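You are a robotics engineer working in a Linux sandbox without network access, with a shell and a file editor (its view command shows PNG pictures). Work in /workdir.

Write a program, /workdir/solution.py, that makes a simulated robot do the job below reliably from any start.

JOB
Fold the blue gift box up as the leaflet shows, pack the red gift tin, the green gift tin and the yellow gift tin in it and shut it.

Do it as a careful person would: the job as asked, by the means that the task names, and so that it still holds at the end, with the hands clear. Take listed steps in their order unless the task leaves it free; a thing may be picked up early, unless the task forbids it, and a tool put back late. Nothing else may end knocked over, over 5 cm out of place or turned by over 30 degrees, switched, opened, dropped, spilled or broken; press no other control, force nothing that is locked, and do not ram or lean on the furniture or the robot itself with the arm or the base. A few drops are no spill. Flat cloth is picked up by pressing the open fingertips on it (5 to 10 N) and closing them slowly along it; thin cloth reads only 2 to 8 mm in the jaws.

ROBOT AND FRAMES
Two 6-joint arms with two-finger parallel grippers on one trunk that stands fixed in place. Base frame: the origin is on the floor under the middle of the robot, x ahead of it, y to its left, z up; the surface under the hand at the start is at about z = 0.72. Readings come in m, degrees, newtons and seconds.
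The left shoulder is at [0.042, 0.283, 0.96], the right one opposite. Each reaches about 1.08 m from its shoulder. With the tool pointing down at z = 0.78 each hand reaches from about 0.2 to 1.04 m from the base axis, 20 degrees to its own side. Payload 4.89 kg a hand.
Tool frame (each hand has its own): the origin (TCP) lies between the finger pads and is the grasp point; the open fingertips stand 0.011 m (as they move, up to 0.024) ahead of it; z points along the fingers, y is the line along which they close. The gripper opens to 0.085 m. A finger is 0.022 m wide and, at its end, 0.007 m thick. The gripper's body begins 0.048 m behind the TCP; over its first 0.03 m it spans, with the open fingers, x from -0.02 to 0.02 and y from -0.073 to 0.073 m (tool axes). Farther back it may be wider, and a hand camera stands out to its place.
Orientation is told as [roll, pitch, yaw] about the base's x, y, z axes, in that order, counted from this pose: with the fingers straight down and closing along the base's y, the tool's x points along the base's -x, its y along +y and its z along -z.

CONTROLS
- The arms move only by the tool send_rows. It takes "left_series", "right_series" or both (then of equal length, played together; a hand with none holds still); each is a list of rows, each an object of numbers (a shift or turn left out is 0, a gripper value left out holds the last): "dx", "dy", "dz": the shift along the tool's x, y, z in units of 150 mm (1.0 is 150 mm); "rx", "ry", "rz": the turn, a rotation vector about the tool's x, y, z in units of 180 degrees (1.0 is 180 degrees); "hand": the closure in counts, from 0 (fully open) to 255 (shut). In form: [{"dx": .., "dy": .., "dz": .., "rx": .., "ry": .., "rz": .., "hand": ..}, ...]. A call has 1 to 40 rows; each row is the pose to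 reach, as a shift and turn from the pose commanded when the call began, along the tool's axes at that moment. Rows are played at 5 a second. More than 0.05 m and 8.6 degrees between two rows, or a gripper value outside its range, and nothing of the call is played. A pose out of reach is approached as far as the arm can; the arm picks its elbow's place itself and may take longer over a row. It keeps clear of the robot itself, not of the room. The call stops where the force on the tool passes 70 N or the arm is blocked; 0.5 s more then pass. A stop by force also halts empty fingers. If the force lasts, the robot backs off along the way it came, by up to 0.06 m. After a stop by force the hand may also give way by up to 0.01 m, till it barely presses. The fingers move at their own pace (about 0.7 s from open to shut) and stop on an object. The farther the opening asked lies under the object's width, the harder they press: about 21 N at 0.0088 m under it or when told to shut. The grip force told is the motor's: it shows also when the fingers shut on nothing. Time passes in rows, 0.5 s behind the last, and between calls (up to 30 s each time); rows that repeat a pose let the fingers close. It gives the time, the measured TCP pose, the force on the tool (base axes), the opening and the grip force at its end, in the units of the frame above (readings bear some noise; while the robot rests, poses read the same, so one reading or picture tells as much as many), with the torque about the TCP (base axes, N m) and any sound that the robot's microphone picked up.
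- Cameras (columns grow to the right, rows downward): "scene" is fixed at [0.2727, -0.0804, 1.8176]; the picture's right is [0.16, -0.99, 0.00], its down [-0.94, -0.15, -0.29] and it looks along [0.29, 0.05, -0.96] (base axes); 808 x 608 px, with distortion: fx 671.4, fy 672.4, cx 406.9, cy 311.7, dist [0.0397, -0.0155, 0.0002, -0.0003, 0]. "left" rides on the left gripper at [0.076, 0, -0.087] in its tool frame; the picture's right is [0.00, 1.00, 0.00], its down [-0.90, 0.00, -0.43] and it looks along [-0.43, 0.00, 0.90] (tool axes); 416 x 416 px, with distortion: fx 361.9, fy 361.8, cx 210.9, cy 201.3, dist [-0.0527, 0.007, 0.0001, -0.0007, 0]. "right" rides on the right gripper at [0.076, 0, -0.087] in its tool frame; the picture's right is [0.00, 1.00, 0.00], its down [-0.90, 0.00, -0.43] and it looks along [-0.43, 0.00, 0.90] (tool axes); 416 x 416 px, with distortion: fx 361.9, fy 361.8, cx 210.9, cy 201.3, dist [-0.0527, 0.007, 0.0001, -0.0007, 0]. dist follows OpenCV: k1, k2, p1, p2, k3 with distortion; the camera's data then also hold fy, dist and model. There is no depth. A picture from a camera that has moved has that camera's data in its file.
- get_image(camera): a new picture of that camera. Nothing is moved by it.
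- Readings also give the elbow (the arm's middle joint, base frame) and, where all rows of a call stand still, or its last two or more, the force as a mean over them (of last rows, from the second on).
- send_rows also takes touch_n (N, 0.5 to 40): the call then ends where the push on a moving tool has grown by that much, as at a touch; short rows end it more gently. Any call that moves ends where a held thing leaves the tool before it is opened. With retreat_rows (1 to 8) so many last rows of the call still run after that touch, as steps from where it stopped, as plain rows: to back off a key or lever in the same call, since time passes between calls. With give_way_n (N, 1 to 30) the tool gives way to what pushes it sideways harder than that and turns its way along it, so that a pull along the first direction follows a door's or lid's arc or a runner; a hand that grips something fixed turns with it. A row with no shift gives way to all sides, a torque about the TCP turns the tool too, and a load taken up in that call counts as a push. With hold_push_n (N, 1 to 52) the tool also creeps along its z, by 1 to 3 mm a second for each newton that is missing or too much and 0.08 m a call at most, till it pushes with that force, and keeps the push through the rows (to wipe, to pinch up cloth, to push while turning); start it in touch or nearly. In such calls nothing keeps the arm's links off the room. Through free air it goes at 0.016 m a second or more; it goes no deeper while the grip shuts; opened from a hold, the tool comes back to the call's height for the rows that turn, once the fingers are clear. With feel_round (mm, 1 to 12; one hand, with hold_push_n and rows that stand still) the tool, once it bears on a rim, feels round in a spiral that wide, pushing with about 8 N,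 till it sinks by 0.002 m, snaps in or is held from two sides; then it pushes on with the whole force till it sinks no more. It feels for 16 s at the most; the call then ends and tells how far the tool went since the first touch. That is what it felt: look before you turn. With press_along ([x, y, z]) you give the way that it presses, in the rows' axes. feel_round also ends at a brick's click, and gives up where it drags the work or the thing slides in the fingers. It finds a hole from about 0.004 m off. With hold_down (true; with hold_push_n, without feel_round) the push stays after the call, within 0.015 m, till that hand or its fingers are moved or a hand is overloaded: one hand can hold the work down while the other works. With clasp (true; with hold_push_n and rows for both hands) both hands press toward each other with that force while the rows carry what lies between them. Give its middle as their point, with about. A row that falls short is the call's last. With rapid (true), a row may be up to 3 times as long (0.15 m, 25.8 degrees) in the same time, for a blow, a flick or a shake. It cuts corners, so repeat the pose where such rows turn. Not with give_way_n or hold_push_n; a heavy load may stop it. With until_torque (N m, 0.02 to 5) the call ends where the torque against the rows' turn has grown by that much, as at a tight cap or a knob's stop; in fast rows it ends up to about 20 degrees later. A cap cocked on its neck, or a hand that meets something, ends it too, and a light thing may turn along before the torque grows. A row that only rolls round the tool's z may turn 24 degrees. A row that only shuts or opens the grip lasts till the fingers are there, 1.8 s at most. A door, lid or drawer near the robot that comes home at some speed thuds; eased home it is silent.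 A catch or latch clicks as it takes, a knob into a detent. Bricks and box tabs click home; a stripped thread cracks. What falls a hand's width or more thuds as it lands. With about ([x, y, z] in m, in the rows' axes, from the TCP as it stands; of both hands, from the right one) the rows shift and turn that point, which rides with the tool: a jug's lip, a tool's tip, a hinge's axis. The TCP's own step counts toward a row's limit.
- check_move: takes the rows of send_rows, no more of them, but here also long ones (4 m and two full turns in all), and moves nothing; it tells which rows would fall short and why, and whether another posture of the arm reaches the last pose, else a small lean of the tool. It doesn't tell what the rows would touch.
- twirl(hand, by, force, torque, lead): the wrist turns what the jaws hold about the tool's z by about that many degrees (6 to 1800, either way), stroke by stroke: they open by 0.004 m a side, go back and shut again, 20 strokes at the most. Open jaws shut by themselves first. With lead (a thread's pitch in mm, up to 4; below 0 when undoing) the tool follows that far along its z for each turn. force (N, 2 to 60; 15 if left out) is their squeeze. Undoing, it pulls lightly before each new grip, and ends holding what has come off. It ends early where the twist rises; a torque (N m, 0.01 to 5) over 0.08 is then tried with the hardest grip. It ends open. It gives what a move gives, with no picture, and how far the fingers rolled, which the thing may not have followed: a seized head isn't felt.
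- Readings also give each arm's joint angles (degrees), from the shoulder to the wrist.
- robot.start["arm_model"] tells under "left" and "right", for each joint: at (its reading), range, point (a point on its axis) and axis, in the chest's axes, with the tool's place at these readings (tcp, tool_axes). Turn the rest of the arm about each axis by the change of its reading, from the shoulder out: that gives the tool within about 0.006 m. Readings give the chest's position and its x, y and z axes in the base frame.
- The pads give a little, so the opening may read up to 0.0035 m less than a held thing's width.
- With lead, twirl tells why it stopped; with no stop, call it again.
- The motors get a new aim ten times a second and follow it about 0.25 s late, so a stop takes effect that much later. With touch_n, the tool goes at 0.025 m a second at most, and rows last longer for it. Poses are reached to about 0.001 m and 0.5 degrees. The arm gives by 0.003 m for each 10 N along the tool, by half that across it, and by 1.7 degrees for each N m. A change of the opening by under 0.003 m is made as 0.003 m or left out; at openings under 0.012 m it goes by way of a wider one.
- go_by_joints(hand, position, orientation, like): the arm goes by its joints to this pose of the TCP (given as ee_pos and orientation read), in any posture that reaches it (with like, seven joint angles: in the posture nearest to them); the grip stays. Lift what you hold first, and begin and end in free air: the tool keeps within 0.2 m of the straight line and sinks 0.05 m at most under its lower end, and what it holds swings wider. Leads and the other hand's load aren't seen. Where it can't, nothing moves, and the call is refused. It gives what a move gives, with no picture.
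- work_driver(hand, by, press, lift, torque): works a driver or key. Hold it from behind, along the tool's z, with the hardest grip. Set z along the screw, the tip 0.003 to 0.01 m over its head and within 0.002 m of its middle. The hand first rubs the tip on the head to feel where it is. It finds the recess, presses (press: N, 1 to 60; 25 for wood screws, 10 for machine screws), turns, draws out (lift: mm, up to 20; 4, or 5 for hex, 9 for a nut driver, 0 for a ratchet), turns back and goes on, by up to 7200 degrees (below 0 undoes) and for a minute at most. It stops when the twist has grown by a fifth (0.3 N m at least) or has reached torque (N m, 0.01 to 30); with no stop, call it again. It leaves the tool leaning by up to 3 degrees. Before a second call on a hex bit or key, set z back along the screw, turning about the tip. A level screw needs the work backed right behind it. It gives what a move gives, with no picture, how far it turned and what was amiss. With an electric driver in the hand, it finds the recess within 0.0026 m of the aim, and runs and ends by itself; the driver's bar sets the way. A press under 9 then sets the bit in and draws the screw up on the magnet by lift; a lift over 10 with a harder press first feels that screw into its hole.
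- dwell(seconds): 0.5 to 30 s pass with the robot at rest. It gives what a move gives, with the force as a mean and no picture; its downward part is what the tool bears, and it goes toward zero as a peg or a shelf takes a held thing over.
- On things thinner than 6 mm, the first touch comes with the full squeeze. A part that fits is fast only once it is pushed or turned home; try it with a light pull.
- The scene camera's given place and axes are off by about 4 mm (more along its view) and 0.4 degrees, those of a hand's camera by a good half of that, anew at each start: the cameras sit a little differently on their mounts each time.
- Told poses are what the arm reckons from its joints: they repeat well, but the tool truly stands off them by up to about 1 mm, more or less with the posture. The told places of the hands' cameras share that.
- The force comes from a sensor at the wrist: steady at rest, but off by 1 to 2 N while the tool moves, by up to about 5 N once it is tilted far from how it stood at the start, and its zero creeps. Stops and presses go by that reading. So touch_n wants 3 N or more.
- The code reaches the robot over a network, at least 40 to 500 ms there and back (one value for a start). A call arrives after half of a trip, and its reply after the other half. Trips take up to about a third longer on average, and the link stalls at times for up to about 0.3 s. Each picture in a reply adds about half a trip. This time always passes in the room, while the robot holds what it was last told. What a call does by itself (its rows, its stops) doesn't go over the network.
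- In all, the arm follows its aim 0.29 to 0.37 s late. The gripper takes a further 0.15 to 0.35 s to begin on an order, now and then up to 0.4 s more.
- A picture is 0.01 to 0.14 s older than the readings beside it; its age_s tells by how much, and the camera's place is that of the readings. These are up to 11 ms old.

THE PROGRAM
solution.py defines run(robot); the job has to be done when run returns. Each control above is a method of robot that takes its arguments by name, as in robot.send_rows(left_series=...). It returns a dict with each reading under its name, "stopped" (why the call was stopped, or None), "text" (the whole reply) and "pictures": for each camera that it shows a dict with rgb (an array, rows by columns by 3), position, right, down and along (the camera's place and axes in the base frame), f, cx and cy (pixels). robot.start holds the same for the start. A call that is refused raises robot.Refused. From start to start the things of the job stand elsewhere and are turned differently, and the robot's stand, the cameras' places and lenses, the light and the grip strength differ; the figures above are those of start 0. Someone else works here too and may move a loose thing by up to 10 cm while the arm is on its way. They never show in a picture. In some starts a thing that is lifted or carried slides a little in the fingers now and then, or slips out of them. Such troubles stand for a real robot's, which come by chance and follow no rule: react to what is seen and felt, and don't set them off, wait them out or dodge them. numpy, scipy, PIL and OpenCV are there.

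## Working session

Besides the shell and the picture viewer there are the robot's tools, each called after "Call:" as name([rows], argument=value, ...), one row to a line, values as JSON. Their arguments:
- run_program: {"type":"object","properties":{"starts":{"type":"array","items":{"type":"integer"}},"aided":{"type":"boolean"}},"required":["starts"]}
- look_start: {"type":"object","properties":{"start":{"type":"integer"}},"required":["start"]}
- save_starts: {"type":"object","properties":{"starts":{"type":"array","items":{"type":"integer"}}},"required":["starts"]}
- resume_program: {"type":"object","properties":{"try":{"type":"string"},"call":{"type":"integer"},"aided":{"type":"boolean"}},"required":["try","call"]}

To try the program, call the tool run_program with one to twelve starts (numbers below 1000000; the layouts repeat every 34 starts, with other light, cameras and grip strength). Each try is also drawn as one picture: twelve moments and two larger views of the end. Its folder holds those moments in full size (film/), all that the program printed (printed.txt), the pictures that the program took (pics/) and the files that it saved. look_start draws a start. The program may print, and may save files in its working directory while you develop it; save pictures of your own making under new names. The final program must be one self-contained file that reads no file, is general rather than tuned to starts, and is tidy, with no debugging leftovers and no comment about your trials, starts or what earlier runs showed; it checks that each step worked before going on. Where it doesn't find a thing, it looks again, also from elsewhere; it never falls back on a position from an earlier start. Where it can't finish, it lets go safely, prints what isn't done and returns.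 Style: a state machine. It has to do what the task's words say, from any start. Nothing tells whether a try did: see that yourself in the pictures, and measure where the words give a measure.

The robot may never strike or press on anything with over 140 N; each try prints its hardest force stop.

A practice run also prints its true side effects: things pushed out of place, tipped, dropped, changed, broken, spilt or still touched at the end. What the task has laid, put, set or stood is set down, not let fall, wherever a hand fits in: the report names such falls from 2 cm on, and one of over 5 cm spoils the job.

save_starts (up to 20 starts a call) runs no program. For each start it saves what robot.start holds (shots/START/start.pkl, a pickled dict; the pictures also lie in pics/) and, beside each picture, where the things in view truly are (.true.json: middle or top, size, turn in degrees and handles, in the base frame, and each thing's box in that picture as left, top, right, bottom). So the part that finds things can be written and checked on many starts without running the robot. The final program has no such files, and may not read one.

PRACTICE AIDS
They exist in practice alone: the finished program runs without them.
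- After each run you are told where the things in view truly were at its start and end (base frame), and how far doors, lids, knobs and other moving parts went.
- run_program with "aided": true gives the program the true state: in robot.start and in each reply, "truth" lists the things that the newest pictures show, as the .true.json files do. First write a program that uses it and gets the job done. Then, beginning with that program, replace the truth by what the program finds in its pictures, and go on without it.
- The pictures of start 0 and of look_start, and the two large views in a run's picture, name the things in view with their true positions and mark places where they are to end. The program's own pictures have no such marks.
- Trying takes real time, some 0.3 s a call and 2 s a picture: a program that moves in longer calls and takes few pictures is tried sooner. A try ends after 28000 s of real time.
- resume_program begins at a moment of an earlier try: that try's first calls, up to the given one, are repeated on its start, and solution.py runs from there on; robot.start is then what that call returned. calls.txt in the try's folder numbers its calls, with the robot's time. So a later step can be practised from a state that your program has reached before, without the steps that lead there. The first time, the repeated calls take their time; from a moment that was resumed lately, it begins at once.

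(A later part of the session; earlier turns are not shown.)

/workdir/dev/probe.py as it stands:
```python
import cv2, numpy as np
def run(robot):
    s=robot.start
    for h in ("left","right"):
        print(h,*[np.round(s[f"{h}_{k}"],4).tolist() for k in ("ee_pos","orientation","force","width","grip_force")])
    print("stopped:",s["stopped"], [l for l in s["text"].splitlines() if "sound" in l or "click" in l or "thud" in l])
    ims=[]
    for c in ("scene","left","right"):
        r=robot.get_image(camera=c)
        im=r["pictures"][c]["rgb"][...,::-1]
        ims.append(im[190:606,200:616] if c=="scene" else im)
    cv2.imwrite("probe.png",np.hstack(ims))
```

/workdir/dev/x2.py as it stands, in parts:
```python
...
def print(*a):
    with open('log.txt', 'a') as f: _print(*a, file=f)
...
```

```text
truly, at the start (base frame, m): blue gift box middle [0.707, -0.136, 0.721], turned -90.0 degrees; red gift tin middle [0.678, -0.33, 0.733], turned -171.0 degrees; blue gift box inside top [0.711, -0.136, 0.722], turned -90.0 degrees; green gift tin middle [0.951, -0.482, 0.731], turned 57.0 degrees; yellow gift tin middle [0.797, 0.245, 0.731], turned 170.0 degrees; blue gift box right front ear middle [0.615, -0.278, 0.721], turned to 0.0 degrees (shut 90.0, open 0.0); blue gift box right inner wall middle [0.705, -0.334, 0.721], turned to 0.0 degrees (shut 90.0, open 0.0); blue gift box right wall top middle [0.705, -0.306, 0.721], turned to 0.0 degrees (shut 90.0, open 0.0); blue gift box right outer wall middle [0.706, -0.278, 0.721], turned to -0.0 degrees (shut 90.0, open 0.0); blue gift box front wall middle [0.615, -0.135, 0.721], turned to 0.0 degrees (shut 90.0, open 0.0); blue gift box left front ear middle [0.618, 0.008, 0.721], turned to 0.0 degrees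 (shut 90.0, open 0.0); blue gift box left inner wall middle [0.709, 0.062, 0.721], turned to -0.0 degrees (shut 90.0, open 0.0); blue gift box right back ear middle [0.796, -0.279, 0.721], turned to 0.0 degrees (shut 90.0, open 0.0); blue gift box left wall top middle [0.708, 0.034, 0.721], turned to -0.0 degrees (shut 90.0, open 0.0); blue gift box left outer wall middle [0.708, 0.006, 0.721], turned to 0.0 degrees (shut 90.0, open 0.0); blue gift box back wall middle [0.799, -0.137, 0.721], turned to -0.0 degrees (shut 90.0, open 0.0)
truly, at the end (base frame, m): blue gift box middle [0.688, -0.002, 0.721], turned -90.0 degrees; blue gift box inside top [0.692, -0.002, 0.722], turned -90.0 degrees; green gift tin middle [0.951, -0.482, 0.731], turned 57.0 degrees; yellow gift tin middle [0.781, 0.246, 0.731], turned 129.0 degrees; blue gift box left lid wing middle [0.757, 0.125, 0.841], turned to 7.7 degrees (shut 90.0, open 0.0); blue gift box right lid wing middle [0.762, -0.128, 0.841], turned to -1.3 degrees (shut 90.0, open 0.0); blue gift box tuck flap middle [0.765, -0.001, 0.925], turned to -0.0 degrees (shut 90.0, open 0.0); blue gift box right wall top middle [0.689, -0.115, 0.773], turned to 93.7 degrees (shut 90.0, open 0.0); blue gift box left front ear middle [0.645, 0.126, 0.747], turned to 60.7 degrees (shut 90.0, open 0.0); blue gift box right front ear middle [0.65, -0.115, 0.747], turned to 89.6 degrees (shut 90.0, open 0.0); blue gift box right outer wall middle [0.689, -0.118, 0.747], turned to 89.5 degrees (shut 90.0, open 0.0); blue gift box right inner wall middle [0.689, -0.113, 0.747], turned to 85.5 degrees (shut 90.0, open 0.0); blue gift box lid middle [0.76, -0.001, 0.838], turned to 0.1 degrees (shut 90.0, open 0.0); blue gift box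 left back ear middle [0.728, 0.124, 0.747], turned to 65.9 degrees (shut 90.0, open 0.0); blue gift box right back ear middle [0.727, -0.115, 0.747], turned to 89.6 degrees (shut 90.0, open 0.0); blue gift box left inner wall middle [0.687, 0.197, 0.723], turned to 0.5 degrees (shut 90.0, open 0.0)
truly, parts that move: blue gift box right front ear turns from 90 (shut) to 0 (open) degrees: 0 at the start, -64.4 to 149.5 on the way, 89.6 at the end; blue gift box right inner wall turns from 90 (shut) to 0 (open) degrees: 0 at the start, 0 to 138.7 on the way, 85.5 at the end; blue gift box right wall top turns from 90 (shut) to 0 (open) degrees: 0 at the start, -37 to 95.3 on the way, 93.7 at the end; blue gift box right outer wall turns from 90 (shut) to 0 (open) degrees: -0 at the start, -0.1 to 93.8 on the way, 89.5 at the end; blue gift box front wall turns from 90 (shut) to 0 (open) degrees: 0 at the start, 0 to 160.9 on the way, 86.9 at the end; blue gift box left front ear turns from 90 (shut) to 0 (open) degrees: 0 at the start, -64.4 to 147.6 on the way, 60.7 at the end; blue gift box left inner wall turns from 90 (shut) to 0 (open) degrees: -0 at the start, -0 to 0.5 on the way, 0.5 at the end; blue gift box right back ear turns from 90 (shut) to 0 (open) degrees: 0 at the start, -23.2 to 144.7 on the way, 89.6 at the end
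fold_back: a move was stopped: stopped in row 18 (left hand): the force on the tool passed its limit at 70 N (the readings are from after the stop); the commanded pose is now the measured one
fold_side: a move was stopped: stopped in row 18 (right hand): the force on the tool passed its limit at 73 N (the readings are from after the stop); the commanded pose is now the measured one
fold_side: a move was stopped: stopped in row 11 (right hand): the force on the tool passed its limit at 73 N (the readings are from after the stop); the commanded pose is now the measured one
fold_side: a move was stopped: stopped in row 6 (right hand): the force on the tool passed its limit at 78 N (the readings are from after the stop); the commanded pose is now the measured one
fold_side: a move was stopped: stopped in row 10 (right hand): the force on the tool passed its limit at 73 N (the readings are from after the stop); the commanded pose is now the measured one
Not done: folding the box, packing the red tin, packing the green tin, packing the yellow tin, shutting the lid

start 366: the program ran to its end; ended at 616 s after 229 calls; force stops 0; side effects: none; picture: runs/052_start366/film.png
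truly, at the start (base frame, m): blue gift box middle [0.69, 0.03, 0.721], turned -81.0 degrees; red gift tin middle [0.645, -0.253, 0.731], turned -28.0 degrees; blue gift box inside top [0.694, 0.031, 0.722], turned -81.0 degrees; green gift tin middle [0.781, -0.359, 0.731], turned -174.0 degrees; yellow gift tin middle [0.742, 0.357, 0.731], turned -77.0 degrees; blue gift box left inner wall middle [0.66, 0.226, 0.721], turned to 0.0 degrees (shut 90.0, open 0.0); blue gift box left front ear middle [0.579, 0.158, 0.721], turned to -0.0 degrees (shut 90.0, open 0.0); blue gift box left wall top middle [0.665, 0.199, 0.721], turned to 0.0 degrees (shut 90.0, open 0.0); blue gift box left outer wall middle [0.669, 0.171, 0.721], turned to 0.0 degrees (shut 90.0, open 0.0); blue gift box left back ear middle [0.758, 0.185, 0.721], turned to 0.0 degrees (shut 90.0, open 0.0); blue gift box right front ear middle [0.622, -0.124, 0.721], turned to -0.0 degrees (shut 90.0, open 0.0); blue gift box front wall middle [0.6, 0.016, 0.721], turned to 0.0 degrees (shut 90.0, open 0.0); blue gift box right inner wall middle [0.72, -0.166, 0.721], turned to 0.0 degrees (shut 90.0, open 0.0); blue gift box right wall top middle [0.716, -0.138, 0.721], turned to 0.0 degrees (shut 90.0, open 0.0); blue gift box right outer wall middle [0.712, -0.11, 0.721], turned to 0.0 degrees (shut 90.0, open 0.0); blue gift box left lid wing middle [0.855, 0.184, 0.721], turned to 0.0 degrees (shut 90.0, open 0.0)
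truly, at the end (base frame, m): blue gift box left wall top middle [0.599, 0.113, 0.773], turned to 95.4 degrees (shut 90.0, open 0.0); blue gift box right wall top middle [0.597, -0.114, 0.773], turned to 88.4 degrees (shut 90.0, open 0.0); blue gift box left front ear middle [0.562, 0.113, 0.746], turned to 89.6 degrees (shut 90.0, open 0.0); blue gift box right front ear middle [0.56, -0.114, 0.746], turned to 89.6 degrees (shut 90.0, open 0.0); blue gift box left lid wing middle [0.596, 0.107, 0.751], turned to 88.8 degrees (shut 90.0, open 0.0); blue gift box right lid wing middle [0.594, -0.109, 0.751], turned to 88.9 degrees (shut 90.0, open 0.0); blue gift box left outer wall middle [0.599, 0.115, 0.747], turned to 89.5 degrees (shut 90.0, open 0.0); blue gift box right outer wall middle [0.597, -0.117, 0.747], turned to 89.5 degrees (shut 90.0, open 0.0); blue gift box left inner wall middle [0.599, 0.11, 0.747], turned to 83.8 degrees (shut 90.0, open 0.0); blue gift box right inner wall middle [0.597, -0.112, 0.748], turned to 90.8 degrees (shut 90.0, open 0.0); blue gift box lid middle [0.598, -0.001, 0.771], turned to 90.7 degrees (shut 90.0, open 0.0); blue gift box front wall middle [0.532, 0.0, 0.747], turned to 89.2 degrees (shut 90.0, open 0.0); blue gift box tuck flap middle [0.534, 0.0, 0.746], turned to 88.8 degrees (shut 90.0, open 0.0); blue gift box back wall middle [0.664, -0.001, 0.747], turned to 91.1 degrees (shut 90.0, open 0.0)
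truly, parts that move: blue gift box left inner wall turns from 90 (shut) to 0 (open) degrees: 0 at the start, -0.2 to 137.4 on the way, 83.8 at the end; blue gift box left front ear turns from 90 (shut) to 0 (open) degrees: -0 at the start, -70.1 to 146.4 on the way, 89.6 at the end; blue gift box left wall top turns from 90 (shut) to 0 (open) degrees: 0 at the start, 0 to 96.7 on the way, 95.4 at the end; blue gift box left outer wall turns from 90 (shut) to 0 (open) degrees: 0 at the start, 0 to 90.6 on the way, 89.5 at the end; blue gift box left back ear turns from 90 (shut) to 0 (open) degrees: 0 at the start, -22.8 to 142.2 on the way, 89.6 at the end; blue gift box right front ear turns from 90 (shut) to 0 (open) degrees: -0 at the start, -70.1 to 147.8 on the way, 89.6 at the end; blue gift box front wall turns from 90 (shut) to 0 (open) degrees: 0 at the start, 0 to 162.2 on the way, 89.2 at the end; blue gift box right inner wall turns from 90 (shut) to 0 (open) degrees: 0 at the start, -0.2 to 135.8 on the way, 90.8 at the end
Done: the box is folded, packed and shut.

start 370: the program ran to its end; ended at 686 s after 240 calls; force stops 0; side effects: none; picture: runs/052_start370/film.png
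truly, at the start (base frame, m): blue gift box middle [0.7, 0.001, 0.721], turned 2.0 degrees; red gift tin middle [0.615, -0.357, 0.731], turned -23.0 degrees; blue gift box inside top [0.699, 0.005, 0.722], turned 2.0 degrees; green gift tin middle [0.777, -0.444, 0.731], turned 65.0 degrees; yellow gift tin middle [0.535, 0.361, 0.731], turned -90.0 degrees; blue gift box tuck flap middle [0.691, 0.272, 0.721], turned to 0.0 degrees (shut 90.0, open 0.0); blue gift box lid middle [0.694, 0.184, 0.721], turned to 0.0 degrees (shut 90.0, open 0.0); blue gift box left lid wing middle [0.567, 0.184, 0.721], turned to 0.0 degrees (shut 90.0, open 0.0); blue gift box right lid wing middle [0.821, 0.192, 0.721], turned to 0.0 degrees (shut 90.0, open 0.0); blue gift box back wall middle [0.697, 0.094, 0.721], turned to -0.0 degrees (shut 90.0, open 0.0); blue gift box front wall middle [0.702, -0.09, 0.721], turned to 0.0 degrees (shut 90.0, open 0.0); leaflet middle [1.013, -0.365, 0.844], turned -92.0 degrees; blue gift box left front ear middle [0.56, -0.093, 0.721], turned to -0.0 degrees (shut 90.0, open 0.0); blue gift box left back ear middle [0.554, 0.088, 0.721], turned to 0.0 degrees (shut 90.0, open 0.0); blue gift box right back ear middle [0.839, 0.096, 0.721], turned to 0.0 degrees (shut 90.0, open 0.0); blue gift box right front ear middle [0.845, -0.085, 0.721], turned to -0.0 degrees (shut 90.0, open 0.0)
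truly, at the end (base frame, m): blue gift box right wall top middle [0.546, -0.113, 0.773], turned to 92.5 degrees (shut 90.0, open 0.0); blue gift box left wall top middle [0.551, 0.114, 0.773], turned to 95.2 degrees (shut 90.0, open 0.0); blue gift box right front ear middle [0.509, -0.112, 0.746], turned to 89.6 degrees (shut 90.0, open 0.0); blue gift box left front ear middle [0.514, 0.115, 0.746], turned to 89.6 degrees (shut 90.0, open 0.0); blue gift box right lid wing middle [0.543, -0.107, 0.751], turned to 89.4 degrees (shut 90.0, open 0.0); blue gift box left lid wing middle [0.548, 0.108, 0.751], turned to 88.8 degrees (shut 90.0, open 0.0); blue gift box right outer wall middle [0.546, -0.116, 0.747], turned to 89.5 degrees (shut 90.0, open 0.0); blue gift box left outer wall middle [0.551, 0.116, 0.747], turned to 89.5 degrees (shut 90.0, open 0.0); blue gift box right inner wall middle [0.546, -0.11, 0.747], turned to 86.7 degrees (shut 90.0, open 0.0); blue gift box left inner wall middle [0.551, 0.111, 0.747], turned to 84.0 degrees (shut 90.0, open 0.0); blue gift box lid middle [0.548, 0.0, 0.771], turned to 90.4 degrees (shut 90.0, open 0.0); blue gift box front wall middle [0.482, 0.002, 0.747], turned to 89.0 degrees (shut 90.0, open 0.0); blue gift box tuck flap middle [0.484, 0.002, 0.746], turned to 89.1 degrees (shut 90.0, open 0.0); blue gift box back wall middle [0.614, -0.001, 0.747], turned to 91.4 degrees (shut 90.0, open 0.0)
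truly, parts that move: blue gift box tuck flap turns from 90 (shut) to 0 (open) degrees: 0 at the start, 0 to 138 on the way, 89.1 at the end; blue gift box lid turns from 90 (shut) to 0 (open) degrees: 0 at the start, -75 to 90.4 on the way, 90.4 at the end; blue gift box left lid wing turns from 90 (shut) to 0 (open) degrees: 0 at the start, 0 to 167.2 on the way, 88.8 at the end; blue gift box right lid wing turns from 90 (shut) to 0 (open) degrees: 0 at the start, -1.3 to 170.9 on the way, 89.4 at the end; blue gift box back wall turns from 90 (shut) to 0 (open) degrees: -0 at the start, -1 to 153.1 on the way, 91.4 at the end; blue gift box front wall turns from 90 (shut) to 0 (open) degrees: 0 at the start, 0 to 160.5 on the way, 89 at the end; blue gift box left front ear turns from 90 (shut) to 0 (open) degrees: -0 at the start, -63.5 to 148.3 on the way, 89.6 at the end; blue gift box left back ear turns from 90 (shut) to 0 (open) degrees: 0 at the start, -22 to 143.8 on the way, 89.6 at the end
Done: the box is folded, packed and shut.

start 372: the program ran to its end; ended at 771 s after 257 calls; force stops 0; side effects: none; picture: runs/052_start372/film.png
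truly, at the start (base frame, m): blue gift box middle [0.77, 0.118, 0.721], turned 149.0 degrees; red gift tin middle [0.708, -0.267, 0.731], turned 153.0 degrees; blue gift box inside top [0.768, 0.114, 0.722], turned 149.0 degrees; green gift tin middle [0.813, -0.389, 0.731], turned 178.0 degrees; yellow gift tin middle [0.872, 0.363, 0.731], turned 32.0 degrees; blue gift box right front ear middle [0.694, 0.268, 0.721], turned to -0.0 degrees (shut 90.0, open 0.0); blue gift box tuck flap middle [0.632, -0.115, 0.721], turned to -0.0 degrees (shut 90.0, open 0.0); blue gift box right outer wall middle [0.648, 0.19, 0.721], turned to 0.0 degrees (shut 90.0, open 0.0); blue gift box right wall top middle [0.624, 0.205, 0.721], turned to 0.0 degrees (shut 90.0, open 0.0); blue gift box right inner wall middle [0.6, 0.219, 0.721], turned to 0.0 degrees (shut 90.0, open 0.0); blue gift box front wall middle [0.817, 0.197, 0.721], turned to 0.0 degrees (shut 90.0, open 0.0); blue gift box right back ear middle [0.601, 0.113, 0.721], turned to 0.0 degrees (shut 90.0, open 0.0); blue gift box lid middle [0.677, -0.039, 0.721], turned to 0.0 degrees (shut 90.0, open 0.0); blue gift box left lid wing middle [0.784, -0.107, 0.721], turned to 0.0 degrees (shut 90.0, open 0.0); blue gift box right lid wing middle [0.566, 0.022, 0.721], turned to 0.0 degrees (shut 90.0, open 0.0); blue gift box back wall middle [0.723, 0.039, 0.721], turned to -0.0 degrees (shut 90.0, open 0.0)
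truly, at the end (base frame, m): blue gift box middle [0.699, 0.001, 0.721], turned -90.0 degrees; blue gift box right wall top middle [0.698, -0.113, 0.773], turned to 92.4 degrees (shut 90.0, open 0.0); blue gift box left wall top middle [0.699, 0.115, 0.773], turned to 93.1 degrees (shut 90.0, open 0.0); blue gift box right lid wing middle [0.695, -0.106, 0.751], turned to 90.6 degrees (shut 90.0, open 0.0); blue gift box left lid wing middle [0.696, 0.109, 0.751], turned to 88.8 degrees (shut 90.0, open 0.0); blue gift box right outer wall middle [0.698, -0.115, 0.747], turned to 89.5 degrees (shut 90.0, open 0.0); blue gift box right inner wall middle [0.698, -0.11, 0.747], turned to 86.8 degrees (shut 90.0, open 0.0); blue gift box left outer wall middle [0.699, 0.117, 0.747], turned to 89.5 degrees (shut 90.0, open 0.0); blue gift box left inner wall middle [0.699, 0.112, 0.747], turned to 86.1 degrees (shut 90.0, open 0.0); blue gift box lid middle [0.699, 0.001, 0.771], turned to 90.6 degrees (shut 90.0, open 0.0); blue gift box front wall middle [0.632, 0.001, 0.747], turned to 89.2 degrees (shut 90.0, open 0.0); blue gift box tuck flap middle [0.634, 0.001, 0.746], turned to 89.0 degrees (shut 90.0, open 0.0); blue gift box back wall middle [0.764, 0.001, 0.747], turned to 91.3 degrees (shut 90.0, open 0.0)
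truly, parts that move: blue gift box right front ear turns from 90 (shut) to 0 (open) degrees: -0 at the start, -66.7 to 149 on the way, 89.6 at the end; blue gift box tuck flap turns from 90 (shut) to 0 (open) degrees: -0 at the start, -0 to 137.8 on the way, 89 at the end; blue gift box right outer wall turns from 90 (shut) to 0 (open) degrees: 0 at the start, -0.1 to 92.6 on the way, 89.5 at the end; blue gift box right wall top turns from 90 (shut) to 0 (open) degrees: 0 at the start, 0 to 94.1 on the way, 92.4 at the end; blue gift box right inner wall turns from 90 (shut) to 0 (open) degrees: 0 at the start, -0.5 to 136.9 on the way, 86.8 at the end; blue gift box front wall turns from 90 (shut) to 0 (open) degrees: 0 at the start, 0 to 161.3 on the way, 89.2 at the end; blue gift box right back ear turns from 90 (shut) to 0 (open) degrees: 0 at the start, -21.8 to 145.8 on the way, 89.6 at the end; blue gift box lid turns from 90 (shut) to 0 (open) degrees: 0 at the start, -76.3 to 90.7 on the way, 90.6 at the end
Done: the box is folded, packed and shut.
```

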